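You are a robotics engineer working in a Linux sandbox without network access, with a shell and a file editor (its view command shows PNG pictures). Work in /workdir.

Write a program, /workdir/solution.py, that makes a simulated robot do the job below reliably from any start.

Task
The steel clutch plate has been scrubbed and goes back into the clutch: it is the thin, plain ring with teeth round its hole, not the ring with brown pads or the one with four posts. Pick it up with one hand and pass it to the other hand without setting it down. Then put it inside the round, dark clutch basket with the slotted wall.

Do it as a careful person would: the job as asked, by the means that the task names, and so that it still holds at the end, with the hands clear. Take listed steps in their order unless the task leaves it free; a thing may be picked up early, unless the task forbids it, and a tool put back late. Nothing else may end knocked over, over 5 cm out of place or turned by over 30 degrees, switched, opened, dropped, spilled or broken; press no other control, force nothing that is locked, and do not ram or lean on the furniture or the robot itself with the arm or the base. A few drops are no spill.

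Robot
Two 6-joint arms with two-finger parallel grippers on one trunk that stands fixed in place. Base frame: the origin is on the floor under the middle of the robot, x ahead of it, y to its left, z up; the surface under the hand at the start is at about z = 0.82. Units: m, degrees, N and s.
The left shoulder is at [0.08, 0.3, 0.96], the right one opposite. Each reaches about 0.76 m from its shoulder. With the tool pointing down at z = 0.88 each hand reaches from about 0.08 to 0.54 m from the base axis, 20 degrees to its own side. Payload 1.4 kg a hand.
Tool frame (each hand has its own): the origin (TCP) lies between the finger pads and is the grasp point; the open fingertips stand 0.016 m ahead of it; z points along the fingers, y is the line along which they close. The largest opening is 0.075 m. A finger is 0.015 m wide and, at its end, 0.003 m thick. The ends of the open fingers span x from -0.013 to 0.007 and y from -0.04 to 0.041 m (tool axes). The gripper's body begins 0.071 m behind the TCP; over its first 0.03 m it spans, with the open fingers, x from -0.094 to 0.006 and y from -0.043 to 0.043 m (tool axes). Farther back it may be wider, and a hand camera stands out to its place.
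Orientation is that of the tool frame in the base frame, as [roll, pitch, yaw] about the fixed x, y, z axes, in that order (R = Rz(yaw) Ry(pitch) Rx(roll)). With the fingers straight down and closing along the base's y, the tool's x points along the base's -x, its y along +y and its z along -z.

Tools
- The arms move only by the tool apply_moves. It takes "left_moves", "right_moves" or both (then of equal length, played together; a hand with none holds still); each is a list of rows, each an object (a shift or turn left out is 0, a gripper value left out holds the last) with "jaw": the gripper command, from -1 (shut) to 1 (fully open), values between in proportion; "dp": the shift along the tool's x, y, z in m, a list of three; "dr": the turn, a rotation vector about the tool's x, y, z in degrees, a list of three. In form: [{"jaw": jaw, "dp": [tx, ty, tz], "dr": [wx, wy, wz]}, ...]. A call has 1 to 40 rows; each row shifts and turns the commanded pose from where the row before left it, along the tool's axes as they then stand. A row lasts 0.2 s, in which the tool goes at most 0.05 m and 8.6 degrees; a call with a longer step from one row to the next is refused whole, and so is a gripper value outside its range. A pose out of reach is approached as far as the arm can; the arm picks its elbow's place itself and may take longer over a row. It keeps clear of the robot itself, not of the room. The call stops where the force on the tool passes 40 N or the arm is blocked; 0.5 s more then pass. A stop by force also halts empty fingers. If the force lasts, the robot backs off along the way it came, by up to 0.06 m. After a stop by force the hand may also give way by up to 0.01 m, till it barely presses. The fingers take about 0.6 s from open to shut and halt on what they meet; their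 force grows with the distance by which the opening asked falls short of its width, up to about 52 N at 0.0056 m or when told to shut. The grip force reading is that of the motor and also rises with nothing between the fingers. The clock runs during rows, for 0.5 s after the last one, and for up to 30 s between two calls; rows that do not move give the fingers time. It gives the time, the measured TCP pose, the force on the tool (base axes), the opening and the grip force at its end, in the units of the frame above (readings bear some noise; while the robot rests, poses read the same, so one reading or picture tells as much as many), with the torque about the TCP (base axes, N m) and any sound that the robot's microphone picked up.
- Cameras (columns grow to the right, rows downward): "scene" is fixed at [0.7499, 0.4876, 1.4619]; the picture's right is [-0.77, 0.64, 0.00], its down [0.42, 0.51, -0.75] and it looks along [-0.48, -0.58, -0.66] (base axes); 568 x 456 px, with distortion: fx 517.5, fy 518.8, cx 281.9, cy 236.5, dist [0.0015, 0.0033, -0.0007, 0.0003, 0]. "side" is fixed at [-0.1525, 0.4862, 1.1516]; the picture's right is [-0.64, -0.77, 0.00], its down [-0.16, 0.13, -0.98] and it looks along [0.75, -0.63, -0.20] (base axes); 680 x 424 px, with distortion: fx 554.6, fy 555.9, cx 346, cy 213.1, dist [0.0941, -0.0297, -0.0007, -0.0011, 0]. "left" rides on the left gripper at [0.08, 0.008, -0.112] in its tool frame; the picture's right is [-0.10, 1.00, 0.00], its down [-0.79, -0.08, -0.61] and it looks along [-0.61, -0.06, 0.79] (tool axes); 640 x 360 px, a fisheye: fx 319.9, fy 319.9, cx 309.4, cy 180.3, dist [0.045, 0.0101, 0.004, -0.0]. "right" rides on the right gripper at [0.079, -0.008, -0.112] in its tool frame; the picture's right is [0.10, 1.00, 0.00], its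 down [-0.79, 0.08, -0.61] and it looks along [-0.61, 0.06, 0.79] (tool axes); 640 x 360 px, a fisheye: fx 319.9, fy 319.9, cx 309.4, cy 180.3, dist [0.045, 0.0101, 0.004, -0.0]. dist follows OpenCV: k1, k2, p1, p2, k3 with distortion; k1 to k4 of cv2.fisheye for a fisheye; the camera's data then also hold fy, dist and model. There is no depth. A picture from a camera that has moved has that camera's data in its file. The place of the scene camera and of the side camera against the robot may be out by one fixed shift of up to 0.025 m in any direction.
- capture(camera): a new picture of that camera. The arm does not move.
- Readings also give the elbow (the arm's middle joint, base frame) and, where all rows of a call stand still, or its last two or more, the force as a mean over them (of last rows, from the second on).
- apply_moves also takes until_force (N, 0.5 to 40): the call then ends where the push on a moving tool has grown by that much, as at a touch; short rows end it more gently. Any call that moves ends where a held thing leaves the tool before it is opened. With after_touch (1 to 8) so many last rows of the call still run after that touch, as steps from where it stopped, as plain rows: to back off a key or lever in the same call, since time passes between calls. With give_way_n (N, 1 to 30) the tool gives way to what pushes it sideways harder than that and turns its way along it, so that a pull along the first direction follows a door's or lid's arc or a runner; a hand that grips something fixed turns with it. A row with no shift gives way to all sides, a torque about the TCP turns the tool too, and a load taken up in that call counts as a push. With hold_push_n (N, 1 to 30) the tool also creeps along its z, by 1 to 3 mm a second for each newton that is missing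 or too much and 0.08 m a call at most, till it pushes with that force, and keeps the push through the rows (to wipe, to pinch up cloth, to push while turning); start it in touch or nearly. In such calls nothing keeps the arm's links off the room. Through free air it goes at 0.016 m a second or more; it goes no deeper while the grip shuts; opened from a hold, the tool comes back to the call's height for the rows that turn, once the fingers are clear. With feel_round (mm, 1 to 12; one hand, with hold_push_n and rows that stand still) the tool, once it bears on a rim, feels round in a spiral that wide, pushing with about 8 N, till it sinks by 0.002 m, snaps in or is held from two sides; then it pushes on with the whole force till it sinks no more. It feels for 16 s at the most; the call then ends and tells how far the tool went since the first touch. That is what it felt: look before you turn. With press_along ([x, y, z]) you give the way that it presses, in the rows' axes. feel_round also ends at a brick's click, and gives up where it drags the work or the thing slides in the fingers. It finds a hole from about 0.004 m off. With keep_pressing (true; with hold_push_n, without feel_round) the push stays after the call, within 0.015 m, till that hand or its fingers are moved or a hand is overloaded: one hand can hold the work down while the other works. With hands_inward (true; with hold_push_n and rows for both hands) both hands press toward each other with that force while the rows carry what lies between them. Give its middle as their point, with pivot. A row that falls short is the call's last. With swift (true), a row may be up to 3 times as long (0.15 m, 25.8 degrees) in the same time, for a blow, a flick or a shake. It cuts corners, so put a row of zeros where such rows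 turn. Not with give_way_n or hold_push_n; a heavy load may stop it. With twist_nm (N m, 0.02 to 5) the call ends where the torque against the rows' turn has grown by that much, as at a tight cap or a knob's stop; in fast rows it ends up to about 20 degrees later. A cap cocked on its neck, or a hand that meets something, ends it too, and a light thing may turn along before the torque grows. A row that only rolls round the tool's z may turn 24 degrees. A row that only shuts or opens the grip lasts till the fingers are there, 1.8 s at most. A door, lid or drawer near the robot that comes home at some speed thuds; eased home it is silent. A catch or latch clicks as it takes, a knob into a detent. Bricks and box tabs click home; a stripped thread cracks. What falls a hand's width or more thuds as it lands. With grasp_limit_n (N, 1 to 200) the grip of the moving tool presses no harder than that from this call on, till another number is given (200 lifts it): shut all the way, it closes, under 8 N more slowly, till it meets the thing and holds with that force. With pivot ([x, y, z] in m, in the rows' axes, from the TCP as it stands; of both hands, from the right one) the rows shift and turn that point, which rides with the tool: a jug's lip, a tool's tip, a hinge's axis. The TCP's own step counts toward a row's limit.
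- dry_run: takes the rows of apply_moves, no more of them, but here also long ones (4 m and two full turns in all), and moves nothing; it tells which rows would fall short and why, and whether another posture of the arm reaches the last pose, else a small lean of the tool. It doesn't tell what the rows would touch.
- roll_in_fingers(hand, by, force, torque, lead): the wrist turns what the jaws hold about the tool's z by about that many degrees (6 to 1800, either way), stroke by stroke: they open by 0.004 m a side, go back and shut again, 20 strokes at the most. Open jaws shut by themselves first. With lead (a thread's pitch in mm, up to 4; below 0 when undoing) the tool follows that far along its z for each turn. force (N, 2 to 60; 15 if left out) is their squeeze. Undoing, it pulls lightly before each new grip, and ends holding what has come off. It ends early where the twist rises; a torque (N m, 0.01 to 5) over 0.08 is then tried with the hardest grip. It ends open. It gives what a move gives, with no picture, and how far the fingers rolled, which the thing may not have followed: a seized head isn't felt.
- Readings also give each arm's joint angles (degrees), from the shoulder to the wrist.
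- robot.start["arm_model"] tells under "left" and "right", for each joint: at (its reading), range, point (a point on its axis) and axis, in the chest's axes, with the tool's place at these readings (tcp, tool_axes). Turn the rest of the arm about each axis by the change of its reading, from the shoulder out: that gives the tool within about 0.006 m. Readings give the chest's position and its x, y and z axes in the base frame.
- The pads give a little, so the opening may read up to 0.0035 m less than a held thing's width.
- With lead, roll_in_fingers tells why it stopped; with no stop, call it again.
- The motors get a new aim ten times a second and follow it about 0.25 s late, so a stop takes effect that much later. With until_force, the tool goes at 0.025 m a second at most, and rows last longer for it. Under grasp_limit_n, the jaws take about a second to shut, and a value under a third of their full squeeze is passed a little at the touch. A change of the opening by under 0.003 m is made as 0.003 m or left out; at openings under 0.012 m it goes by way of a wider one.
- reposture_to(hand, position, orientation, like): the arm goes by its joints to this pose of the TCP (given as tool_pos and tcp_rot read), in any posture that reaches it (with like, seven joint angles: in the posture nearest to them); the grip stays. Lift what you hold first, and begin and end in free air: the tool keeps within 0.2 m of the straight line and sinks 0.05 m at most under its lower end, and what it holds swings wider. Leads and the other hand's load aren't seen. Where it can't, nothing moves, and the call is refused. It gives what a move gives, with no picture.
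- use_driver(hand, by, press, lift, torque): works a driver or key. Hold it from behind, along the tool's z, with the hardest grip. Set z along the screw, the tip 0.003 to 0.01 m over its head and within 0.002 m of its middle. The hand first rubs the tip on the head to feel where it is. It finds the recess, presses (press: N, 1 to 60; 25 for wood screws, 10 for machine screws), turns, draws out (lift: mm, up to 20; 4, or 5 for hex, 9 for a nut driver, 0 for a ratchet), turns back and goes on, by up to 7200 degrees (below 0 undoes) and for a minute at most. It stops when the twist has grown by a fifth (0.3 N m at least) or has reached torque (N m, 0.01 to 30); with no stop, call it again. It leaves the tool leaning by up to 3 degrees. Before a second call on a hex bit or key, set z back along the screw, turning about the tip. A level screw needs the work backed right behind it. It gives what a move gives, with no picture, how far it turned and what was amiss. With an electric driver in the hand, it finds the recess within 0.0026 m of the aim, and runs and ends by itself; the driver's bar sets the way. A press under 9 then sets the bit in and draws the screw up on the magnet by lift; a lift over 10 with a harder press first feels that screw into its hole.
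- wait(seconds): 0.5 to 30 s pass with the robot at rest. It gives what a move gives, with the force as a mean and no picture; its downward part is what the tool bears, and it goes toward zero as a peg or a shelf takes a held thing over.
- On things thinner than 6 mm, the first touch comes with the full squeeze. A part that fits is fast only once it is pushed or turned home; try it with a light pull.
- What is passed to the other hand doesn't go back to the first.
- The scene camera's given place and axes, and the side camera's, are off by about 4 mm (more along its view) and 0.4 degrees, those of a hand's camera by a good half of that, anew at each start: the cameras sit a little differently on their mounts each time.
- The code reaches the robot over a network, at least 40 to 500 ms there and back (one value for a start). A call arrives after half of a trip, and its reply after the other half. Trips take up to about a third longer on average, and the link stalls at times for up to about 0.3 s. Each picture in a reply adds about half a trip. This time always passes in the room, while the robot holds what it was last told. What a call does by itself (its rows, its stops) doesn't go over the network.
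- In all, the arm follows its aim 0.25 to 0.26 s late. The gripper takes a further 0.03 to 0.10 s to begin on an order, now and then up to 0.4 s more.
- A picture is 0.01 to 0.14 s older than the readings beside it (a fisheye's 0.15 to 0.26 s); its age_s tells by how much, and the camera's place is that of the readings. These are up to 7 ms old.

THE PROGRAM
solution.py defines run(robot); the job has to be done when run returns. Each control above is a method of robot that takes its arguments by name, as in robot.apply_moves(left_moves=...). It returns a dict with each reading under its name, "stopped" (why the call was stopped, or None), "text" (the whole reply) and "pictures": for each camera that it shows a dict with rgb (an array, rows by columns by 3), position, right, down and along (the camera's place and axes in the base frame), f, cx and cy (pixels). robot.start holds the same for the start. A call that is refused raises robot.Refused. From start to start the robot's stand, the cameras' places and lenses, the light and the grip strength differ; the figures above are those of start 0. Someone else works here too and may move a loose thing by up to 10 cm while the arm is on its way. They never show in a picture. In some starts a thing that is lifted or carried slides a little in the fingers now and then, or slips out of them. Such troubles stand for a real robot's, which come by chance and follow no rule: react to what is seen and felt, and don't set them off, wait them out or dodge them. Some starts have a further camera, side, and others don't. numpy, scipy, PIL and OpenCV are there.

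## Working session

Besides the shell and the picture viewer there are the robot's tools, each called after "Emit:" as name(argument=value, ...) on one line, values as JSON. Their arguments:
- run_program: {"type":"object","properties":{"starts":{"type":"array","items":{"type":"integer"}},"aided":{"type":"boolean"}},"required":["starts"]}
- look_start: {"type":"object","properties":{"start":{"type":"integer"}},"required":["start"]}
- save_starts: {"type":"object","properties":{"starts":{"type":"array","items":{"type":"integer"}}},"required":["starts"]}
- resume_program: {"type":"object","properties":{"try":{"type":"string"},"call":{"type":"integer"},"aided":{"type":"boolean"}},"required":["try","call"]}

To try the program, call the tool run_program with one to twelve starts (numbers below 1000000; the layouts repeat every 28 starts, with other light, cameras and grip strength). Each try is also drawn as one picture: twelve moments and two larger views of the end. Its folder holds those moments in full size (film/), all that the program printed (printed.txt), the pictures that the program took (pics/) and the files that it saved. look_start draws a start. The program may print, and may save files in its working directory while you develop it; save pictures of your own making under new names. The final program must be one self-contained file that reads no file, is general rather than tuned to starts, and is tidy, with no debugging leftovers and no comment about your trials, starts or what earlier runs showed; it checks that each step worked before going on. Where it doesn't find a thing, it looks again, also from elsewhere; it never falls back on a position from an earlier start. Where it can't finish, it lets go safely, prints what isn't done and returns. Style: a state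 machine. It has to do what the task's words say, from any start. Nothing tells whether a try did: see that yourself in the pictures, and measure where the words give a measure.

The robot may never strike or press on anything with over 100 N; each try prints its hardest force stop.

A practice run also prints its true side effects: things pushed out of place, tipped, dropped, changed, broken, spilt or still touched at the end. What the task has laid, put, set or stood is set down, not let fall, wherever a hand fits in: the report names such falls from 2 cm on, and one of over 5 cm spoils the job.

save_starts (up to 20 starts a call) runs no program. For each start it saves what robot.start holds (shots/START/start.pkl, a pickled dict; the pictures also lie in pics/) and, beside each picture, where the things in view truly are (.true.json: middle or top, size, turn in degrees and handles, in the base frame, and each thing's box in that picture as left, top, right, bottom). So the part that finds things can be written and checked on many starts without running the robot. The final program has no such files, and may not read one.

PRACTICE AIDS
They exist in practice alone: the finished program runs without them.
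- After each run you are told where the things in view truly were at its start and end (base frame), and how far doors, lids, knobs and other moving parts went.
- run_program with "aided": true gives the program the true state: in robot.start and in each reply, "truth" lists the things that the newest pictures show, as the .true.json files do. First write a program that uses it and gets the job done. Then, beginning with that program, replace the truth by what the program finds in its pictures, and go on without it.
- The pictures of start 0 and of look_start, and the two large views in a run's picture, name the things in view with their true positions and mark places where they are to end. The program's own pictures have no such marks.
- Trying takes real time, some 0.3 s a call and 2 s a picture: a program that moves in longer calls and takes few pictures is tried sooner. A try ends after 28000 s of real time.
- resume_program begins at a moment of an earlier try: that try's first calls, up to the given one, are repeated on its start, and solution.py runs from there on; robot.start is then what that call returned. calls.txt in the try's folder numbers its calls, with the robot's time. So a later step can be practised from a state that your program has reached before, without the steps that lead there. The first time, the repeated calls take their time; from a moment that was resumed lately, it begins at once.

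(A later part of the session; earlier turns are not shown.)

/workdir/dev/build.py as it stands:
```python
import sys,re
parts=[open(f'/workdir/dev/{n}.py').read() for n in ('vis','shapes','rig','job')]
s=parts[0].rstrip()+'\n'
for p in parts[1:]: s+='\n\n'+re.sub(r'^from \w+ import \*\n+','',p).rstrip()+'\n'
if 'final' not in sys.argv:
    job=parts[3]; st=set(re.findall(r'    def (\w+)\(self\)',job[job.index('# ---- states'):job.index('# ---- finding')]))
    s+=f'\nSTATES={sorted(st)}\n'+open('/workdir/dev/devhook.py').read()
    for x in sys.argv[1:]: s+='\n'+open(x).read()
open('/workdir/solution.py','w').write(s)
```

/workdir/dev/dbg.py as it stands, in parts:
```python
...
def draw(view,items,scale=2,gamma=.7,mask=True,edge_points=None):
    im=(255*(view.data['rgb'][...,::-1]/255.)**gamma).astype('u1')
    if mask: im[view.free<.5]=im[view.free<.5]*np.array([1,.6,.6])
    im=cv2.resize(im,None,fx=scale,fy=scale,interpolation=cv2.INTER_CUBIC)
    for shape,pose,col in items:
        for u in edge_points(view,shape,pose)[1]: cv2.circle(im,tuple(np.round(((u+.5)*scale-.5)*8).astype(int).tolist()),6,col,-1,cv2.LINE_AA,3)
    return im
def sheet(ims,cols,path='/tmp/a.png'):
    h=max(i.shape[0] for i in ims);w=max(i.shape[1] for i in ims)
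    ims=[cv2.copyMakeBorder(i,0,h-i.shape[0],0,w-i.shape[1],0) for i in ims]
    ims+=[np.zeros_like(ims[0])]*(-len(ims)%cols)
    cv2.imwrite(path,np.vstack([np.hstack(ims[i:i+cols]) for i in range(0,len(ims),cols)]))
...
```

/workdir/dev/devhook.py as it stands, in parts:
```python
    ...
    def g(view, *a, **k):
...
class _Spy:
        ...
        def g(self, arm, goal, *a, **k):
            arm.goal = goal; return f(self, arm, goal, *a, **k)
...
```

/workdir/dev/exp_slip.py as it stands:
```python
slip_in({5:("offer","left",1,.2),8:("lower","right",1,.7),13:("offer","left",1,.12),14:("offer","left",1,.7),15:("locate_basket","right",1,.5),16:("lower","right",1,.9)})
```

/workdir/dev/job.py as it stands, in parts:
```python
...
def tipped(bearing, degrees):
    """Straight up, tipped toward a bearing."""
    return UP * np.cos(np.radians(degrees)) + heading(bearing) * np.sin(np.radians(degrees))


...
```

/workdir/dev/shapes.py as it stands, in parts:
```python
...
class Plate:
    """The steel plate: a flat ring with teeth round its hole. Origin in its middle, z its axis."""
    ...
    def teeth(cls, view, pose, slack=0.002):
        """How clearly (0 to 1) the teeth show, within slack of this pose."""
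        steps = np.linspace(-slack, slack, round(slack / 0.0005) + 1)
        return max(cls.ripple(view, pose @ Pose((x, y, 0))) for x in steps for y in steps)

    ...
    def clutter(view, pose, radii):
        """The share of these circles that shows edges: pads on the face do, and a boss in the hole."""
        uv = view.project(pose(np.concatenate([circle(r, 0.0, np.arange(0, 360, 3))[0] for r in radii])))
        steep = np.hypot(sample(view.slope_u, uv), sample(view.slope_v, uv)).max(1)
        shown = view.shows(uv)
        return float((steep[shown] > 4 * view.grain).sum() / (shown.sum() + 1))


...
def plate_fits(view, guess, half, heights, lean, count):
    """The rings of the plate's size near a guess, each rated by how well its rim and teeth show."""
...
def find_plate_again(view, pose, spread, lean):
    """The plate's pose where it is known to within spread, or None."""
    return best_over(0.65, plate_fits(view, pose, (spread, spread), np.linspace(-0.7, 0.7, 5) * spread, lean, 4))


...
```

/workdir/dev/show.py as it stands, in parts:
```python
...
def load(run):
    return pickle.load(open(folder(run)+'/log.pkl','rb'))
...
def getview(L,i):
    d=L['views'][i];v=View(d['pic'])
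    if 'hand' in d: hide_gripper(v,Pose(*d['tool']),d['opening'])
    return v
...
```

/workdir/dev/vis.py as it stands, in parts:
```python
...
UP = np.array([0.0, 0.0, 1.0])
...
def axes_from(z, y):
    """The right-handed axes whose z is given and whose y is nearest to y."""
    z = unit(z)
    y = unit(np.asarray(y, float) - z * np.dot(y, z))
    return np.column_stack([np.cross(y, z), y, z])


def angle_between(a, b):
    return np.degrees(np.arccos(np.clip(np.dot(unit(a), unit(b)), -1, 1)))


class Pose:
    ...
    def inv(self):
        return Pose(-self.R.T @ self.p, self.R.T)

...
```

```bash
cd /workdir/dev; cat > t20.py <<'EOF'
from show import *
for run in sys.argv[1:]:
    L=load(run); print(run)
    rel=None
    for i,d in enumerate(L['views']):
        if d.get('hand')!='right': continue
        tool=Pose(*d['tool'])
        f=[f for f in L['fits'] if f[0]==i and f[2]=='Plate' and f[3] is not None]
        if f: rel=tool.inv()@Pose(*f[0][3])
        elif rel is not None and d['opening']<.04:
            v=getview(L,i); r=find_plate_again(v,tool@rel,.015,10)
            if r is None: print(i,'none'); continue
            rel=tool.inv()@r; L['fits'].append((i,'x','Plate',(r.p,r.R),None))
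        if rel is None: continue
        p,n=rel.p*1000,rel.z
        print(i,d['opening'],p.round(1),'zc %.1f'%(p[2]+(n[0]*p[0]+n[1]*p[1])/n[2]),np.degrees(np.arcsin(n[:2])).round())
L0=L
EOF
python3 t20.py 19:21 18:21 19:22 18:22; python3 show.py 19:21 10,11,12,14 2 1
```

```text
19:21
6 0.054 [-20.6  34.5 107.4] zc 108.1 [2. 0.]
7 0.054 [-5.8 38.7 36.2] zc 37.3 [ 2. -1.]
8 0.054 [ 3.2 36.7 10. ] zc 10.3 [-2. -0.]
9 0.054 [-5.5 40.9  4.6] zc 4.8 [ 0. -0.]
10 0.054 [-2.7 40.   6.4] zc 6.3 [-0.  0.]
11 0.0291 [-3.7 39.9 10.6] zc 8.1 [-9.  3.]
12 0.0291 [-3.7 40.  10.9] zc 8.3 [-9.  3.]
13 0.0286 [-4.7 39.8 13.6] zc 8.2 [-5.  7.]
14 0.0286 [-4.5 39.6 13.7] zc 8.3 [-5.  7.]
18:21
6 0.054 [-20.5  36.3 106.6] zc 106.6 [2. 1.]
7 0.054 [-2.7 38.7 37.8] zc 39.4 [ 2. -2.]
8 0.054 [-0.3 36.3  6.5] zc 6.5 [-1.  0.]
9 0.0295 [-5.9 39.   7.5] zc 7.6 [-1. -0.]
10 0.0295 [-5.6 39.   7.9] zc 8.0 [-1. -0.]
11 0.0295 [-5.5 39.   7.9] zc 8.0 [-1. -0.]
12 0.0295 [-5.7 39.3  7.7] zc 7.8 [-1. -0.]
19:22
5 0.054 [-16.7  46.9 102.5] zc 101.4 [-2.  1.]
6 0.054 [-2.7 38.5 38.1] zc 39.8 [ 2. -2.]
7 0.054 [-3.  37.3  8.4] zc 8.8 [ 0. -0.]
8 0.0321 [-3.9 39.8  7.5] zc 8.4 [ 0. -1.]
9 0.0319 [-4.3 39.7  7.6] zc 8.7 [ 0. -1.]
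10 0.0312 [-5.3 40.3  7.5] zc 8.4 [ 1. -1.]
11 0.0312 [-5.5 40.3  7.5] zc 8.3 [ 0. -1.]
18:22
5 0.054 [-16.2  49.3 105.1] zc 105.8 [ 1. -0.]
6 0.054 [-8.  38.3 33.5] zc 34.4 [-0. -1.]
7 0.054 [-0.9 36.8  9.6] zc 10.0 [-1. -1.]
8 0.054 [-0.1 37.8  6.5] zc 6.3 [-1.  0.]
9 0.054 [-2.8 40.   6.9] zc 7.0 [ 0. -0.]
10 0.0317 [-3.9 40.1  7.7] zc 7.9 [ 0. -0.]
11 0.0315 [-4.6 40.   7.8] zc 7.9 [ 0. -0.]
12 0.0317 [-4.9 39.9  8.4] zc 7.9 [0. 1.]
13 0.0317 [-5.4 39.9  8.3] zc 7.9 [0. 1.]
```

View /tmp/a.png

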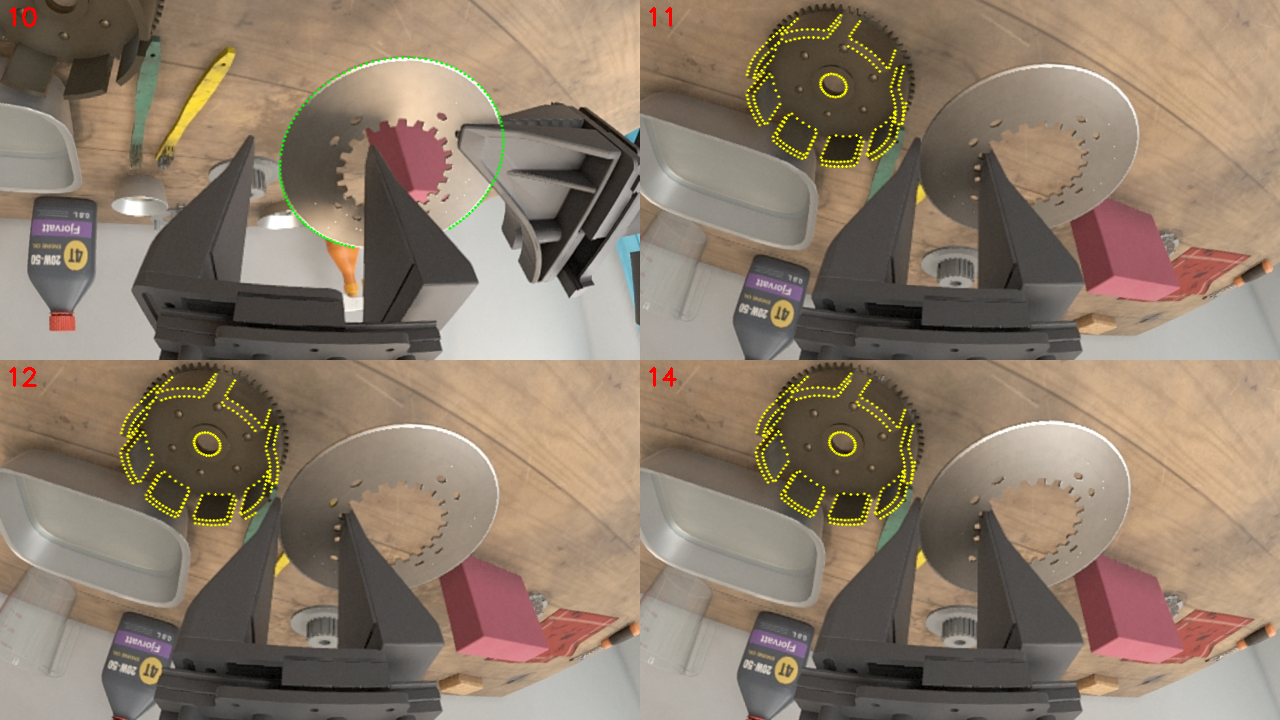

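```bash
cd /workdir/dev; sed -i 's/slip_in({.*/slip_in({0:("lower","right",1,.3),1:("lower","right",1,.4),2:("lower","right",1,.45),3:("lower","right",1,.5),4:("lower","right",1,.55),6:("lower","right",1,.6),7:("lower","right",1,.15),9:("locate_basket","right",1,.9)})/' exp_slip.py; python3 build.py exp_base.py exp_slip.py; python3 -c "import ast;ast.parse(open('/workdir/solution.py').read())"
```

```text
(no output)
```

Emit:
run_program(starts=[0,1,2,3,4,6,7,9])

```text
start 0: the program ran to its end; ended at 147 s after 101 calls; force stops 0; side effects: none; picture: runs/020_start0/film.png
truly, at the start (base frame, m): steel clutch plate middle [0.52, 0.2, 0.931], turned 0.0 degrees; clutch basket top [0.48, -0.15, 0.825], turned 0.0 degrees; brake cable box middle [0.52, 0.2, 0.875], turned 90.0 degrees; clutch basket middle [0.48, -0.15, 0.84], turned 0.0 degrees; friction disc middle [0.578, 0.341, 0.828], turned 26.0 degrees; friction disc middle [0.578, 0.343, 0.825], turned 13.0 degrees; friction disc middle [0.578, 0.345, 0.822], turned 0.0 degrees; wash tray middle [0.618, -0.255, 0.847], turned 90.0 degrees; green nylon brush middle [0.598, -0.082, 0.83], turned 0.0 degrees; sprocket cover middle [0.611, -0.543, 0.834], turned 88.0 degrees; yellow wire brush middle [0.593, -0.039, 0.83], turned -8.0 degrees; red rag middle [0.628, 0.57, 0.823], its own corners [[0.532, 0.436, 0.821], [0.75, 0.47, 0.821], [0.721, 0.704, 0.821], [0.498, 0.673, 0.821]], 99% lying open; clutch hub middle [0.718, 0.07, 0.837], turned 0.0 degrees
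truly, at the end (base frame, m): steel clutch plate middle [0.482, -0.15, 0.826], turned -49.0 degrees; clutch basket top [0.482, -0.152, 0.825], turned -1.0 degrees; clutch basket middle [0.482, -0.152, 0.84], turned -1.0 degrees; green nylon brush middle [0.598, -0.082, 0.83], turned 0.0 degrees; wash tray middle [0.618, -0.255, 0.847], turned 90.0 degrees; yellow wire brush middle [0.593, -0.039, 0.83], turned -8.0 degrees; brake cable box middle [0.52, 0.2, 0.875], turned 90.0 degrees; friction disc middle [0.578, 0.341, 0.828], turned 26.0 degrees; friction disc middle [0.578, 0.343, 0.825], turned 13.0 degrees; friction disc middle [0.578, 0.345, 0.822], turned 0.0 degrees; oil dish middle [0.778, -0.07, 0.838], turned 0.0 degrees; clutch hub middle [0.718, 0.07, 0.837], turned 0.0 degrees; sprocket cover middle [0.611, -0.543, 0.834], turned 88.0 degrees; red rag middle [0.628, 0.57, 0.823], its own corners [[0.532, 0.436, 0.821], [0.75, 0.47, 0.821], [0.721, 0.704, 0.821], [0.498, 0.673, 0.821]], 99% lying open; purple-label oil bottle middle [0.878, -0.19, 0.919], turned -90.0 degrees; red cap middle [0.878, -0.19, 1.01], turned -90.0 degrees
survey locate_plate pinch offer take hand_over locate_basket lower [Setback: TEST slip.] regroup locate_plate pick_by_wall locate_basket [STOP stopped in row 10 (right hand): the held thing left the tool; the commanded pose is now the measured one []] [Setback: stopped in row 10 (right hand): the held thing left the tool; the commanded pose is now the measured one.] regroup locate_plate pick_by_wall locate_basket [STOP stopped in row 15 (right hand): the held thing left the tool; the commanded pose is now the measured one []] [Setback: stopped in row 15 (right hand): the held thing left the tool; the commanded pose is now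 the measured one.] regroup finish [Done: the plate was passed from hand to hand and lies flat in the basket.]

start 1: the program ran to its end; ended at 192 s after 95 calls; force stops 0; side effects: none; picture: runs/020_start1/film.png
truly, at the start (base frame, m): steel clutch plate middle [0.57, 0.2, 0.931], turned 0.0 degrees; clutch basket top [0.53, -0.15, 0.825], turned 0.0 degrees; brake cable box middle [0.57, 0.2, 0.875], turned 90.0 degrees; clutch basket middle [0.53, -0.15, 0.84], turned 0.0 degrees; friction disc middle [0.628, 0.341, 0.828], turned 26.0 degrees; friction disc middle [0.628, 0.343, 0.825], turned 13.0 degrees; friction disc middle [0.628, 0.345, 0.822], turned 0.0 degrees; wash tray middle [0.668, -0.255, 0.847], turned 90.0 degrees; green nylon brush middle [0.648, -0.082, 0.83], turned 0.0 degrees; sprocket cover middle [0.661, -0.543, 0.834], turned 88.0 degrees; yellow wire brush middle [0.643, -0.039, 0.83], turned -8.0 degrees; red rag middle [0.678, 0.57, 0.823], its own corners [[0.582, 0.436, 0.821], [0.8, 0.47, 0.821], [0.771, 0.704, 0.821], [0.548, 0.673, 0.821]], 99% lying open; clutch hub middle [0.768, 0.07, 0.837], turned 0.0 degrees
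truly, at the end (base frame, m): steel clutch plate middle [0.53, -0.15, 0.826], turned 79.0 degrees; clutch basket top [0.531, -0.15, 0.825], turned 0.0 degrees; clutch basket middle [0.531, -0.15, 0.84], turned 0.0 degrees; green nylon brush middle [0.648, -0.082, 0.83], turned 0.0 degrees; wash tray middle [0.668, -0.255, 0.847], turned 90.0 degrees; yellow wire brush middle [0.643, -0.039, 0.83], turned -8.0 degrees; brake cable box middle [0.57, 0.2, 0.875], turned 90.0 degrees; friction disc middle [0.628, 0.341, 0.828], turned 26.0 degrees; friction disc middle [0.628, 0.343, 0.825], turned 13.0 degrees; friction disc middle [0.628, 0.345, 0.822], turned 0.0 degrees; oil dish middle [0.828, -0.07, 0.838], turned 0.0 degrees; clutch hub middle [0.768, 0.07, 0.837], turned 0.0 degrees; sprocket cover middle [0.661, -0.543, 0.834], turned 88.0 degrees; purple-label oil bottle middle [0.928, -0.19, 0.919], turned -90.0 degrees; red cap middle [0.928, -0.19, 1.01], turned -90.0 degrees
survey locate_plate pinch offer take hand_over locate_basket lower [Setback: TEST slip.] regroup locate_plate pick_by_wall locate_basket lower release verify finish [Done: the plate was passed from hand to hand and lies flat in the basket.]

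start 2: the program ran to its end; ended at 175 s after 90 calls; force stops 0; side effects: none; picture: runs/020_start2/film.png
truly, at the start (base frame, m): steel clutch plate middle [0.52, 0.25, 0.931], turned 0.0 degrees; clutch basket top [0.48, -0.1, 0.825], turned 0.0 degrees; brake cable box middle [0.52, 0.25, 0.875], turned 90.0 degrees; friction disc middle [0.578, 0.391, 0.828], turned 26.0 degrees; friction disc middle [0.578, 0.393, 0.825], turned 13.0 degrees; friction disc middle [0.578, 0.395, 0.822], turned 0.0 degrees; clutch basket middle [0.48, -0.1, 0.84], turned 0.0 degrees; wash tray middle [0.618, -0.205, 0.847], turned 90.0 degrees; sprocket cover middle [0.611, -0.493, 0.834], turned 88.0 degrees; green nylon brush middle [0.598, -0.032, 0.83], turned 0.0 degrees; yellow wire brush middle [0.593, 0.011, 0.83], turned -8.0 degrees; clutch hub middle [0.718, 0.12, 0.837], turned 0.0 degrees; red rag middle [0.628, 0.62, 0.823], its own corners [[0.532, 0.486, 0.821], [0.75, 0.52, 0.821], [0.721, 0.754, 0.821], [0.498, 0.723, 0.821]], 99% lying open; clutch bolt middle [0.839, 0.275, 0.828], turned -12.0 degrees; clutch bolt middle [0.839, 0.245, 0.828], turned 8.0 degrees
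truly, at the end (base frame, m): steel clutch plate middle [0.483, -0.1, 0.826], turned 90.0 degrees; clutch basket top [0.483, -0.099, 0.825], turned 0.0 degrees; clutch basket middle [0.483, -0.099, 0.84], turned 0.0 degrees; wash tray middle [0.618, -0.205, 0.847], turned 90.0 degrees; green nylon brush middle [0.598, -0.032, 0.83], turned 0.0 degrees; brake cable box middle [0.52, 0.25, 0.875], turned 90.0 degrees; yellow wire brush middle [0.593, 0.011, 0.83], turned -8.0 degrees; friction disc middle [0.578, 0.391, 0.828], turned 26.0 degrees; friction disc middle [0.578, 0.393, 0.825], turned 13.0 degrees; friction disc middle [0.578, 0.395, 0.822], turned 0.0 degrees; oil dish middle [0.778, -0.02, 0.838], turned 0.0 degrees; clutch hub middle [0.718, 0.12, 0.837], turned 0.0 degrees; sprocket cover middle [0.611, -0.493, 0.834], turned 88.0 degrees; purple-label oil bottle middle [0.878, -0.14, 0.919], turned -90.0 degrees; red cap middle [0.878, -0.14, 1.01], turned -90.0 degrees
survey locate_plate pinch offer take hand_over locate_basket lower [Setback: TEST slip.] regroup locate_plate pick_by_wall locate_basket lower release verify finish [Done: the plate was passed from hand to hand and lies flat in the basket.]

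start 3: the program ran to its end; ended at 287 s after 191 calls; force stops 0; side effects: none; picture: runs/020_start3/film.png
truly, at the start (base frame, m): steel clutch plate middle [0.52, 0.2, 0.931], turned 0.0 degrees; clutch basket top [0.48, -0.15, 0.825], turned 0.0 degrees; brake cable box middle [0.52, 0.2, 0.875], turned 90.0 degrees; clutch basket middle [0.48, -0.15, 0.84], turned 0.0 degrees; friction disc middle [0.578, 0.341, 0.828], turned 26.0 degrees; friction disc middle [0.578, 0.343, 0.825], turned 13.0 degrees; friction disc middle [0.578, 0.345, 0.822], turned 0.0 degrees; wash tray middle [0.618, -0.255, 0.847], turned 90.0 degrees; right workbench drawer middle [0.521, -0.277, 0.678], slid to 0.0 (shut 0.0, open 0.545); left workbench drawer middle [0.521, 0.418, 0.678], slid to 0.0 (shut 0.0, open 0.545); green nylon brush middle [0.598, -0.082, 0.83], turned 0.0 degrees; sprocket cover middle [0.611, -0.543, 0.834], turned 88.0 degrees; yellow wire brush middle [0.593, -0.039, 0.83], turned -8.0 degrees; red rag middle [0.628, 0.57, 0.823], its own corners [[0.532, 0.436, 0.821], [0.75, 0.47, 0.821], [0.721, 0.704, 0.821], [0.498, 0.673, 0.821]], 99% lying open; clutch hub middle [0.718, 0.07, 0.837], turned 0.0 degrees; oil dish middle [0.778, -0.07, 0.838], turned 0.0 degrees
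truly, at the end (base frame, m): steel clutch plate middle [0.438, -0.08, 0.848], turned 16.0 degrees; clutch basket top [0.48, -0.15, 0.825], turned 0.0 degrees; brake cable box middle [0.52, 0.2, 0.875], turned 90.0 degrees; friction disc middle [0.578, 0.341, 0.828], turned 26.0 degrees; friction disc middle [0.578, 0.343, 0.825], turned 13.0 degrees; friction disc middle [0.578, 0.345, 0.822], turned 0.0 degrees; clutch basket middle [0.48, -0.15, 0.84], turned 0.0 degrees; left workbench drawer middle [0.521, 0.418, 0.678], slid to 0.0 (shut 0.0, open 0.545); red rag middle [0.628, 0.57, 0.823], its own corners [[0.532, 0.436, 0.821], [0.75, 0.47, 0.821], [0.721, 0.704, 0.821], [0.498, 0.673, 0.821]], 99% lying open
truly, parts that move: right workbench drawer slides from 0 (shut) to 545 (open) mm: 0 at the start, 0 to 0 on the way, 0 at the end; left workbench drawer slides from 0 (shut) to 545 (open) mm: 0 at the start, 0 to 0 on the way, 0 at the end
survey locate_plate pinch offer take hand_over locate_basket lower [Setback: TEST slip.] regroup locate_plate [Setback: the plate is nowhere to be seen.] regroup locate_plate [Setback: the plate is nowhere to be seen.] regroup locate_plate [Setback: the plate is nowhere to be seen.] regroup locate_plate [Setback: the plate is nowhere to be seen.] give_up [Not done: the plate has not been put in the basket.]

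start 4: the program ran to its end; ended at 172 s after 92 calls; force stops 0; side effects: none; picture: runs/020_start4/film.png
truly, at the start (base frame, m): steel clutch plate middle [0.57, 0.2, 0.931], turned 0.0 degrees; clutch basket top [0.53, -0.15, 0.825], turned 0.0 degrees; brake cable box middle [0.57, 0.2, 0.875], turned 90.0 degrees; clutch basket middle [0.53, -0.15, 0.84], turned 0.0 degrees; friction disc middle [0.628, 0.341, 0.828], turned 26.0 degrees; friction disc middle [0.628, 0.343, 0.825], turned 13.0 degrees; friction disc middle [0.628, 0.345, 0.822], turned 0.0 degrees; wash tray middle [0.668, -0.255, 0.847], turned 90.0 degrees; green nylon brush middle [0.648, -0.082, 0.83], turned 0.0 degrees; sprocket cover middle [0.661, -0.543, 0.834], turned 88.0 degrees; yellow wire brush middle [0.643, -0.039, 0.83], turned -8.0 degrees; red rag middle [0.678, 0.57, 0.823], its own corners [[0.582, 0.436, 0.821], [0.8, 0.47, 0.821], [0.771, 0.704, 0.821], [0.548, 0.673, 0.821]], 99% lying open; clutch hub middle [0.768, 0.07, 0.837], turned 0.0 degrees
truly, at the end (base frame, m): steel clutch plate middle [0.53, -0.15, 0.826], turned 115.0 degrees; clutch basket top [0.532, -0.15, 0.825], turned 0.0 degrees; clutch basket middle [0.532, -0.15, 0.84], turned 0.0 degrees; wash tray middle [0.668, -0.255, 0.847], turned 90.0 degrees; green nylon brush middle [0.648, -0.082, 0.83], turned 0.0 degrees; yellow wire brush middle [0.643, -0.039, 0.83], turned -8.0 degrees; brake cable box middle [0.57, 0.2, 0.875], turned 90.0 degrees; friction disc middle [0.628, 0.341, 0.828], turned 26.0 degrees; friction disc middle [0.628, 0.343, 0.825], turned 13.0 degrees; friction disc middle [0.628, 0.345, 0.822], turned 0.0 degrees; oil dish middle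 [0.828, -0.07, 0.838], turned 0.0 degrees; clutch hub middle [0.768, 0.07, 0.837], turned 0.0 degrees; sprocket cover middle [0.661, -0.543, 0.834], turned 88.0 degrees; red cap middle [0.928, -0.19, 1.01], turned -90.0 degrees; purple-label oil bottle middle [0.928, -0.19, 0.919], turned -90.0 degrees
survey locate_plate pinch offer take hand_over locate_basket lower [Setback: TEST slip.] regroup locate_plate pick_by_wall locate_basket lower release verify finish [Done: the plate was passed from hand to hand and lies flat in the basket.]

start 6: the program ran to its end; ended at 232 s after 156 calls; force stops 0; side effects: none; picture: runs/020_start6/film.png
truly, at the start (base frame, m): steel clutch plate middle [0.52, 0.2, 0.931], turned 0.0 degrees; clutch basket top [0.48, -0.15, 0.825], turned 0.0 degrees; brake cable box middle [0.52, 0.2, 0.875], turned 90.0 degrees; clutch basket middle [0.48, -0.15, 0.84], turned 0.0 degrees; friction disc middle [0.578, 0.341, 0.828], turned 26.0 degrees; friction disc middle [0.578, 0.343, 0.825], turned 13.0 degrees; friction disc middle [0.578, 0.345, 0.822], turned 0.0 degrees; wash tray middle [0.618, -0.255, 0.847], turned 90.0 degrees; right workbench drawer middle [0.521, -0.277, 0.678], slid to 0.0 (shut 0.0, open 0.545); green nylon brush middle [0.598, -0.082, 0.83], turned 0.0 degrees; sprocket cover middle [0.611, -0.543, 0.834], turned 88.0 degrees; yellow wire brush middle [0.593, -0.039, 0.83], turned -8.0 degrees; red rag middle [0.628, 0.57, 0.823], its own corners [[0.532, 0.436, 0.821], [0.75, 0.47, 0.821], [0.721, 0.704, 0.821], [0.498, 0.673, 0.821]], 99% lying open; clutch hub middle [0.718, 0.07, 0.837], turned 0.0 degrees; oil dish middle [0.778, -0.07, 0.838], turned 0.0 degrees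; clutch bolt middle [0.839, 0.225, 0.828], turned -12.0 degrees
truly, at the end (base frame, m): steel clutch plate middle [0.427, -0.082, 0.847], turned 37.0 degrees; clutch basket top [0.48, -0.15, 0.825], turned 0.0 degrees; brake cable box middle [0.52, 0.2, 0.875], turned 90.0 degrees; friction disc middle [0.578, 0.341, 0.828], turned 26.0 degrees; friction disc middle [0.578, 0.343, 0.825], turned 13.0 degrees; friction disc middle [0.578, 0.345, 0.822], turned 0.0 degrees; clutch basket middle [0.48, -0.15, 0.84], turned 0.0 degrees; red rag middle [0.628, 0.57, 0.823], its own corners [[0.532, 0.436, 0.821], [0.75, 0.47, 0.821], [0.721, 0.704, 0.821], [0.498, 0.673, 0.821]], 99% lying open
truly, parts that move: right workbench drawer slides from 0 (shut) to 545 (open) mm: 0 at the start, 0 to 0 on the way, 0 at the end
survey locate_plate pinch offer take hand_over locate_basket lower [Setback: TEST slip.] regroup locate_plate [Setback: the plate is nowhere to be seen.] regroup locate_plate [Setback: the plate is nowhere to be seen.] regroup locate_plate [Setback: the plate is nowhere to be seen.] regroup locate_plate [Setback: the plate is nowhere to be seen.] give_up [Not done: the plate has not been put in the basket.]

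start 7: the program ran to its end; ended at 140 s after 76 calls; force stops 0; side effects: none; picture: runs/020_start7/film.png
truly, at the start (base frame, m): steel clutch plate middle [0.57, 0.2, 0.931], turned 0.0 degrees; clutch basket top [0.53, -0.15, 0.825], turned 0.0 degrees; brake cable box middle [0.57, 0.2, 0.875], turned 90.0 degrees; clutch basket middle [0.53, -0.15, 0.84], turned 0.0 degrees; friction disc middle [0.628, 0.341, 0.828], turned 26.0 degrees; friction disc middle [0.628, 0.343, 0.825], turned 13.0 degrees; friction disc middle [0.628, 0.345, 0.822], turned 0.0 degrees; right workbench drawer middle [0.571, -0.277, 0.678], slid to 0.0 (shut 0.0, open 0.545); wash tray middle [0.668, -0.255, 0.847], turned 90.0 degrees; left workbench drawer middle [0.571, 0.418, 0.678], slid to 0.0 (shut 0.0, open 0.545); green nylon brush middle [0.648, -0.082, 0.83], turned 0.0 degrees; sprocket cover middle [0.661, -0.543, 0.834], turned 88.0 degrees; yellow wire brush middle [0.643, -0.039, 0.83], turned -8.0 degrees; red rag middle [0.678, 0.57, 0.823], its own corners [[0.582, 0.436, 0.821], [0.8, 0.47, 0.821], [0.771, 0.704, 0.821], [0.548, 0.673, 0.821]], 99% lying open; clutch hub middle [0.768, 0.07, 0.837], turned 0.0 degrees
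truly, at the end (base frame, m): steel clutch plate middle [0.53, -0.149, 0.826], turned 179.0 degrees; clutch basket top [0.53, -0.15, 0.825], turned 0.0 degrees; clutch basket middle [0.53, -0.15, 0.84], turned 0.0 degrees; wash tray middle [0.668, -0.255, 0.847], turned 90.0 degrees; green nylon brush middle [0.648, -0.082, 0.83], turned 0.0 degrees; yellow wire brush middle [0.643, -0.039, 0.83], turned -8.0 degrees; brake cable box middle [0.57, 0.2, 0.875], turned 90.0 degrees; right workbench drawer middle [0.571, -0.277, 0.678], slid to 0.0 (shut 0.0, open 0.545); friction disc middle [0.628, 0.341, 0.828], turned 26.0 degrees; friction disc middle [0.628, 0.343, 0.825], turned 13.0 degrees; friction disc middle [0.628, 0.345, 0.822], turned 0.0 degrees; oil dish middle [0.828, -0.07, 0.838], turned 0.0 degrees; clutch hub middle [0.768, 0.07, 0.837], turned 0.0 degrees; left workbench drawer middle [0.571, 0.418, 0.678], slid to 0.0 (shut 0.0, open 0.545); sprocket cover middle [0.661, -0.543, 0.834], turned 88.0 degrees; purple-label oil bottle middle [0.928, -0.19, 0.919], turned -90.0 degrees
truly, parts that move: right workbench drawer slides from 0 (shut) to 545 (open) mm: 0 at the start, 0 to 0 on the way, 0 at the end; left workbench drawer slides from 0 (shut) to 545 (open) mm: 0 at the start, 0 to 0 on the way, 0 at the end
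survey locate_plate pinch offer take hand_over locate_basket lower [TEXT ['heard: thud']] [Setback: TEST slip.] regroup locate_plate pick_by_wall locate_basket lower [STOP stopped in row 37 (right hand): the held thing left the tool; the commanded pose is now the measured one []] [Setback: stopped in row 37 (right hand): the held thing left the tool; the commanded pose is now the measured one.] regroup finish [Done: the plate was passed from hand to hand and lies flat in the basket.]

start 9: the program ran to its end; ended at 253 s after 142 calls; force stops 0; side effects: none; picture: runs/020_start9/film.png
truly, at the start (base frame, m): steel clutch plate middle [0.52, 0.2, 0.931], turned 0.0 degrees; clutch basket top [0.48, -0.15, 0.825], turned 0.0 degrees; brake cable box middle [0.52, 0.2, 0.875], turned 90.0 degrees; clutch basket middle [0.48, -0.15, 0.84], turned 0.0 degrees; friction disc middle [0.578, 0.341, 0.828], turned 26.0 degrees; friction disc middle [0.578, 0.343, 0.825], turned 13.0 degrees; friction disc middle [0.578, 0.345, 0.822], turned 0.0 degrees; wash tray middle [0.618, -0.255, 0.847], turned 90.0 degrees; green nylon brush middle [0.598, -0.082, 0.83], turned 0.0 degrees; sprocket cover middle [0.611, -0.543, 0.834], turned 88.0 degrees; yellow wire brush middle [0.593, -0.039, 0.83], turned -8.0 degrees; red rag middle [0.628, 0.57, 0.823], its own corners [[0.532, 0.436, 0.821], [0.75, 0.47, 0.821], [0.721, 0.704, 0.821], [0.498, 0.673, 0.821]], 99% lying open; clutch hub middle [0.718, 0.07, 0.837], turned 0.0 degrees; oil dish middle [0.778, -0.07, 0.838], turned 0.0 degrees; clutch bolt middle [0.839, 0.225, 0.828], turned -12.0 degrees
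truly, at the end (base frame, m): steel clutch plate middle [0.479, -0.151, 0.826], turned -147.0 degrees; clutch basket top [0.48, -0.15, 0.825], turned 0.0 degrees; clutch basket middle [0.48, -0.15, 0.84], turned 0.0 degrees; wash tray middle [0.618, -0.255, 0.847], turned 90.0 degrees; green nylon brush middle [0.598, -0.082, 0.83], turned 0.0 degrees; brake cable box middle [0.52, 0.2, 0.875], turned 90.0 degrees; yellow wire brush middle [0.593, -0.039, 0.83], turned -8.0 degrees; friction disc middle [0.578, 0.341, 0.828], turned 26.0 degrees; friction disc middle [0.578, 0.343, 0.825], turned 13.0 degrees; friction disc middle [0.578, 0.345, 0.822], turned 0.0 degrees; oil dish middle [0.778, -0.07, 0.838], turned 0.0 degrees; clutch hub middle [0.718, 0.07, 0.837], turned 0.0 degrees; sprocket cover middle [0.611, -0.543, 0.834], turned 88.0 degrees; red rag middle [0.628, 0.57, 0.823], its own corners [[0.532, 0.436, 0.821], [0.75, 0.47, 0.821], [0.721, 0.704, 0.821], [0.498, 0.673, 0.821]], 99% lying open; red cap middle [0.878, -0.19, 1.01], turned -90.0 degrees; purple-label oil bottle middle [0.878, -0.19, 0.919], turned -90.0 degrees
survey locate_plate pinch offer take hand_over locate_basket [TEXT ['heard: thud']] [Setback: TEST slip.] regroup locate_plate pick_by_wall locate_basket lower [STOP stopped in row 6 (right hand): the held thing left the tool; the commanded pose is now the measured one []] [Setback: stopped in row 6 (right hand): the held thing left the tool; the commanded pose is now the measured one.] regroup locate_plate pick_by_wall [Setback: something is in the right hand's way.] regroup locate_plate pick_by_wall locate_basket lower release verify finish [Done: the plate was passed from hand to hand and lies flat in the basket.]
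```

```bash
cd /workdir; for s in 0 1 2 4 7 9; do echo "--- $s"; cut -c1-175 runs/020_start$s/trace.txt | awk '/== pick_by_wall/{p=1;n=0} /^== (regroup|release)/{p=0} p' | sed -E 's/sup \[[^]]*\] teeth [0-9.]+ clut [0-9. ]+//' | awk '/^== pick/{c=0;b=""} {L[c++]=$0} /JAW/&&/g[45]/{print L[c-3]; print L[c-2]; print; k=3; next} k>0{print;k--} /STOP/{print "STOP"}' | cut -c1-130; done
```

```text
--- 0
  v14 Plate [408.6 -59.5 818.1] lean 1.7 intool [ -0.6 -39.8  23.6] n [ 0. -0. -1.]
#63 t94.0 r n4 [371. -69. 834.] err [ 0.1 -0.   8.7] 0.3 F[-2. -1.  6.] w0.0504 g0.0
#64 t95.7 r n4 [370. -70. 835.]  F[2. 3. 6.] w0.0284 g52.5 JAW
#65 t98.9 r n13 [368. -71. 880.] err [-2.9 -2.1 -5.9] 1.0 F[ 0. -0. -3.] w0.0284 g51.8
  v15 Plate [402.7 -57.3 861. ] lean 2.3 intool [ -5.2 -37.5  18.5] n [ 0.    0.03 -1.  ]
== locate_basket
STOP
  v20 Plate [421.1 -53.7 819.9] lean 1.3 intool [  0.6 -38.4  23. ] n [-0.02  0.03 -1.  ]
#90 t130.2 r n5 [386. -42. 837.] err [2.1 0.9 8.6] 0.8 F[ 0. -1.  4.] w0.05 g0.1
#91 t131.7 r n4 [390. -43. 836.]  F[5. 3. 5.] w0.0284 g51.7 JAW
#92 t134.9 r n13 [384. -46. 884.] err [ 0.4 -2.3 -5. ] 1.0 F[ 1.  0. -3.] w0.0283 g52.4
  v21 Plate [420.2 -55.3 864.9] lean 3.2 intool [ -0.4 -37.7  18.1] n [-0.03  0.   -1.  ]
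== locate_basket
STOP
--- 1
  v14 Plate [468.3 -53.5 825.2] lean 3.5 intool [  0.6 -39.1  24. ] n [ 0.    0.03 -1.  ]
#63 t122.0 r n5 [442. -79. 838.] err [1.7 1.8 6. ] 0.5 F[3. 4. 6.] w0.0504 g0.0
#64 t123.8 r n4 [442. -79. 838.]  F[3. 3. 2.] w0.0291 g50.7 JAW
#65 t127.4 r n13 [437. -83. 885.] err [-3.3 -2.3 -7.1] 1.4 F[-3. -2. -3.] w0.0291 g51.5
  v15 Plate [468.  -56.7 871.2] lean 2.5 intool [  2.7 -40.5  14.4] n [-0. -0. -1.]
== locate_basket
--- 2
  v13 Plate [402.7 -44.6 838.3] lean 24.8 intool [ 1.6 39.4 24.5] n [ 0.   -0.01 -1.  ]
#59 t113.1 r n5 [396. -81. 856.] err [-1.2 -1.7 -1.3] 0.6 F[-2.  0.  1.] w0.0496 g0.0
#60 t115.0 r n4 [396. -81. 855.]  F[-2. -0.  0.] w0.0298 g52.7 JAW
#61 t118.5 r n13 [395. -81. 910.] err [-1.4 -1.9 -6.9] 1.2 F[-0. -0. -4.] w0.0298 g52.8
  v14 Plate [408.3 -47.5 894.6] lean 24.2 intool [-8.  37.9  6.9] n [-0.01 -0.01 -1.  ]
== locate_basket
--- 4
  v14 Plate [454.9 -73.1 842.2] lean 22.9 intool [-0.3 38.9 23.1] n [ 0. -0. -1.]
#62 t115.0 r n4 [ 441. -107.  858.] err [ 1.  -0.2  1.5] 0.4 F[-0.  0.  2.] w0.0503 g0.0
#63 t116.8 r n4 [ 441. -108.  856.]  F[-3. -3.  1.] w0.03 g50.6 JAW
#64 t120.3 r n13 [ 439. -110.  909.] err [-1.6 -2.6 -8. ] 1.3 F[ 0. -0. -2.] w0.03 g51.1
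  v15 Plate [451.8 -75.4 893.8] lean 21.9 intool [ 1.4 39.   7.5] n [-0.01  0.   -1.  ]
== locate_basket
--- 7
STOP
--- 9
  v14 Plate [403.  -34.8 817.1] lean 0.9 intool [ -1.  -40.1  21.4] n [ 0.02  0.   -1.  ]
#63 t108.6 r n4 [395.   6. 838.] err [ 1.7  2.7 12.4] 0.5 F[5. 4. 4.] w0.0505 g0.1
#64 t110.5 r n4 [396.   4. 837.]  F[2. 1. 2.] w0.0284 g53.6 JAW
#65 t113.9 r n13 [394.   2. 883.] err [ 1.3 -1.1 -2.5] 0.3 F[-3. -3. -2.] w0.0284 g53.7
  v15 Plate [399.8 -36.3 864.2] lean 0.9 intool [  4.4 -38.4  18.6] n [ 0.    0.02 -1.  ]
== locate_basket
STOP
  v25 Plate [ 474.8 -328.7  816.6] lean 3.6 intool [ 0.1 38.6 23. ] n [-0. -0. -1.]
#108 t184.2 r n4 [ 439. -319.  835.] err [1.7 0.1 9.2] 0.7 F[3. 0. 7.] w0.0502 g0.0
#109 t186.0 r n4 [ 443. -319.  835.]  F[-2. -1.  5.] w0.0284 g53.9 JAW
#110 t189.4 r n13 [ 433. -318.  880.] err [-4.5  1.5 -5.4] 1.3 F[-0.  0. -4.] w0.0284 g54.3
  v26 Plate [ 471.1 -324.1  860.2] lean 4.4 intool [ 2.5 39.8 18.4] n [ 0.04  0.02 -1.  ]
== locate_basket
```

```bash
cd /workdir; sed -n '/TEST slip/,$p' runs/020_start3/trace.txt | cut -c1-120 | head -14; sed -n '/TEST slip/,$p' runs/020_start6/trace.txt | cut -c1-120 | head -14
```

```text
Setback: TEST slip.
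== regroup
#45 t75.4 r n2 [ 452. -118.  936.]  F[2. 1. 0.] w0.0 g44.1 JAW
#46 t76.8 r n2 [ 452. -118.  936.]  F[ 3.  2. -1.] w0.0502 g0.1 JAW
#47 t78.0 l n2 [ 337.  302. 1009.]  F[0. 0. 1.] w0.05 g0.1 JAW
#48 t79.3 l n3 [ 341.  299. 1009.] err [-0.  -0.6  0.1] 0.3 F[-0.  1.  0.] w0.05 g0.1
#49 t82.0 r n10 [ 440. -168.  958.] err [ 1.7 -0.7  4.3] 1.1 F[-2.  1. -1.] w0.0502 g0.0
  v11 Basket [ 483.2 -152.8  819.3] lean 0.5 sup [0.55 0.92] 
  v11 teeth-in-basket 0.11
== locate_plate
#52 t85.3 r n6 [ 391. -114.  954.] err [ 0.  -0.7 -0.5] 0.6 F[8. 3. 2.] w0.0502 g0.1
  v12 Plate NONE
  v13 Plate NONE
#56 t89.8 r n9 [ 384. -232. 1028.] err [ 0.8 -0.3  0.4] 0.6 F[-3.  1. -4.] w0.0502 g0.1
Setback: TEST slip.
== regroup
#42 t71.7 r n2 [ 474. -115.  938.]  F[ 1.  2. -1.] w0.0 g31.8 JAW
#43 t73.1 r n2 [ 474. -114.  938.]  F[ 2.  1. -0.] w0.0503 g0.1 JAW
#44 t74.2 l n2 [ 337.  300. 1009.]  F[1. 1. 0.] w0.05 g0.0 JAW
#45 t75.5 l n3 [ 339.  299. 1009.] err [-1.2 -0.7 -0.5] 0.3 F[ 0.  0. -0.] w0.05 g0.1
#46 t78.8 r n13 [ 444. -157.  959.] err [-0.5 -1.7  3. ] 0.8 F[-5. -1. -2.] w0.0503 g0.0
  v10 Basket [ 481.4 -146.1  822.3] lean 0.8 sup [0.61 0.93] 
  v10 teeth-in-basket 0.12
== locate_plate
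#49 t81.8 r n5 [ 406. -118.  955.] err [1.1 0.3 0.6] 0.5 F[6. 3. 2.] w0.0503 g0.0
  v11 Plate NONE
  v12 Plate NONE
#53 t86.1 r n9 [ 384. -230. 1028.] err [1.1 1.2 0.3] 0.3 F[3. 2. 1.] w0.0503 g0.2
```

```bash
cd /workdir/dev; cat > t21.py <<'EOF'
from show import *
import time
ims=[]
for run,ids in (('20:3',(11,12,13)),('20:6',(10,11,12))):
    L=load(run)
    for i in ids:
        v=getview(L,i); ims.append(draw(v,[],scale=.7,edge_points=edge_points,mask=False))
        f=[f for f in L['fits'] if f[0]==i and f[2]=='Plate']
        if not f: continue
        a=f[0][5]; g=Pose(*a[0])
        for ax in (UP,*(tipped(b,28) for b in range(0,360,60))):
            t=time.process_time()
            r=sorted(plate_fits(v,Pose(g.p,axes_from(ax,(0,1,0))),*a[1:5]),key=lambda t:-t[0])
            print(run,i,ax.round(1),'%.1fs'%(time.process_time()-t),[(round(m,2),(p.p*1000).round().tolist(),round(angle_between(p.z,UP)),round(Plate.teeth(v,p),2),round(Plate.clutter(v,p,Plate.HOLE),2),round(Plate.clutter(v,p,Plate.FACE),2)) for m,p in r[:1]])
sheet(ims,3)
EOF
python3 t21.py
```

```text
20:3 12 [0. 0. 1.] 0.1s [(0.57, [454.0, -66.0, 806.0], 20, 0.19, 0.04, 0.18)]
20:3 12 [0.5 0.  0.9] 0.1s [(0.54, [475.0, -41.0, 727.0], 16, 0.12, 0.29, 0.07)]
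20:3 12 [0.2 0.4 0.9] 0.1s [(0.55, [455.0, -67.0, 786.0], 26, 0.12, 0.09, 0.1)]
20:3 12 [-0.2  0.4  0.9] 0.1s [(1.42, [437.0, -80.0, 850.0], 32, 0.7, 0.08, 0.02)]
20:3 12 [-0.5  0.   0.9] 0.1s [(1.23, [440.0, -78.0, 845.0], 31, 0.69, 0.08, 0.03)]
20:3 12 [-0.2 -0.4  0.9] 0.1s []
20:3 12 [ 0.2 -0.4  0.9] 0.1s []
20:3 13 [0. 0. 1.] 0.7s [(0.94, [740.0, 284.0, 932.0], 0, 0.08, 0.78, 0.3)]
20:3 13 [0.5 0.  0.9] 0.6s []
20:3 13 [0.2 0.4 0.9] 0.6s [(0.52, [714.0, -356.0, 974.0], 28, 0.01, 0.67, 0.7)]
20:3 13 [-0.2  0.4  0.9] 0.6s [(0.59, [684.0, -332.0, 983.0], 28, 0.02, 0.86, 0.75)]
20:3 13 [-0.5  0.   0.9] 0.7s [(0.62, [696.0, -345.0, 962.0], 28, 0.01, 0.89, 0.78)]
20:3 13 [-0.2 -0.4  0.9] 0.7s [(0.67, [506.0, 11.0, 917.0], 28, 0.06, 0.4, 0.75)]
20:3 13 [ 0.2 -0.4  0.9] 0.7s [(0.5, [782.0, 269.0, 878.0], 28, 0.08, 0.71, 0.57)]
20:6 11 [0. 0. 1.] 0.1s [(0.63, [493.0, -36.0, 780.0], 6, 0.16, 0.37, 0.14)]
20:6 11 [0.5 0.  0.9] 0.1s []
20:6 11 [0.2 0.4 0.9] 0.1s [(0.6, [442.0, -51.0, 760.0], 23, 0.07, 0.25, 0.09)]
20:6 11 [-0.2  0.4  0.9] 0.1s [(1.48, [423.0, -73.0, 853.0], 30, 0.78, 0.19, 0.04)]
20:6 11 [-0.5  0.   0.9] 0.1s [(1.45, [424.0, -73.0, 853.0], 30, 0.76, 0.2, 0.03)]
20:6 11 [-0.2 -0.4  0.9] 0.1s [(0.66, [476.0, -46.0, 785.0], 33, 0.23, 0.22, 0.13)]
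20:6 11 [ 0.2 -0.4  0.9] 0.1s [(0.6, [523.0, -32.0, 748.0], 31, 0.09, 0.51, 0.12)]
20:6 12 [0. 0. 1.] 0.7s [(0.98, [721.0, 272.0, 945.0], 0, 0.08, 0.7, 0.29)]
20:6 12 [0.5 0.  0.9] 0.6s [(0.47, [533.0, -390.0, 840.0], 28, 0.01, 0.0, 0.53)]
20:6 12 [0.2 0.4 0.9] 0.7s [(0.54, [323.0, -126.0, 1108.0], 28, 0.06, 0.27, 0.44)]
20:6 12 [-0.2  0.4  0.9] 0.7s [(0.66, [838.0, 233.0, 851.0], 28, 0.15, 0.5, 0.51)]
20:6 12 [-0.5  0.   0.9] 0.6s [(0.68, [708.0, 276.0, 956.0], 28, 0.1, 0.59, 0.5)]
20:6 12 [-0.2 -0.4  0.9] 0.7s [(0.55, [542.0, 78.0, 880.0], 28, 0.06, 0.33, 0.27)]
20:6 12 [ 0.2 -0.4  0.9] 0.7s [(0.53, [818.0, 57.0, 803.0], 28, 0.04, 0.89, 0.82)]
```

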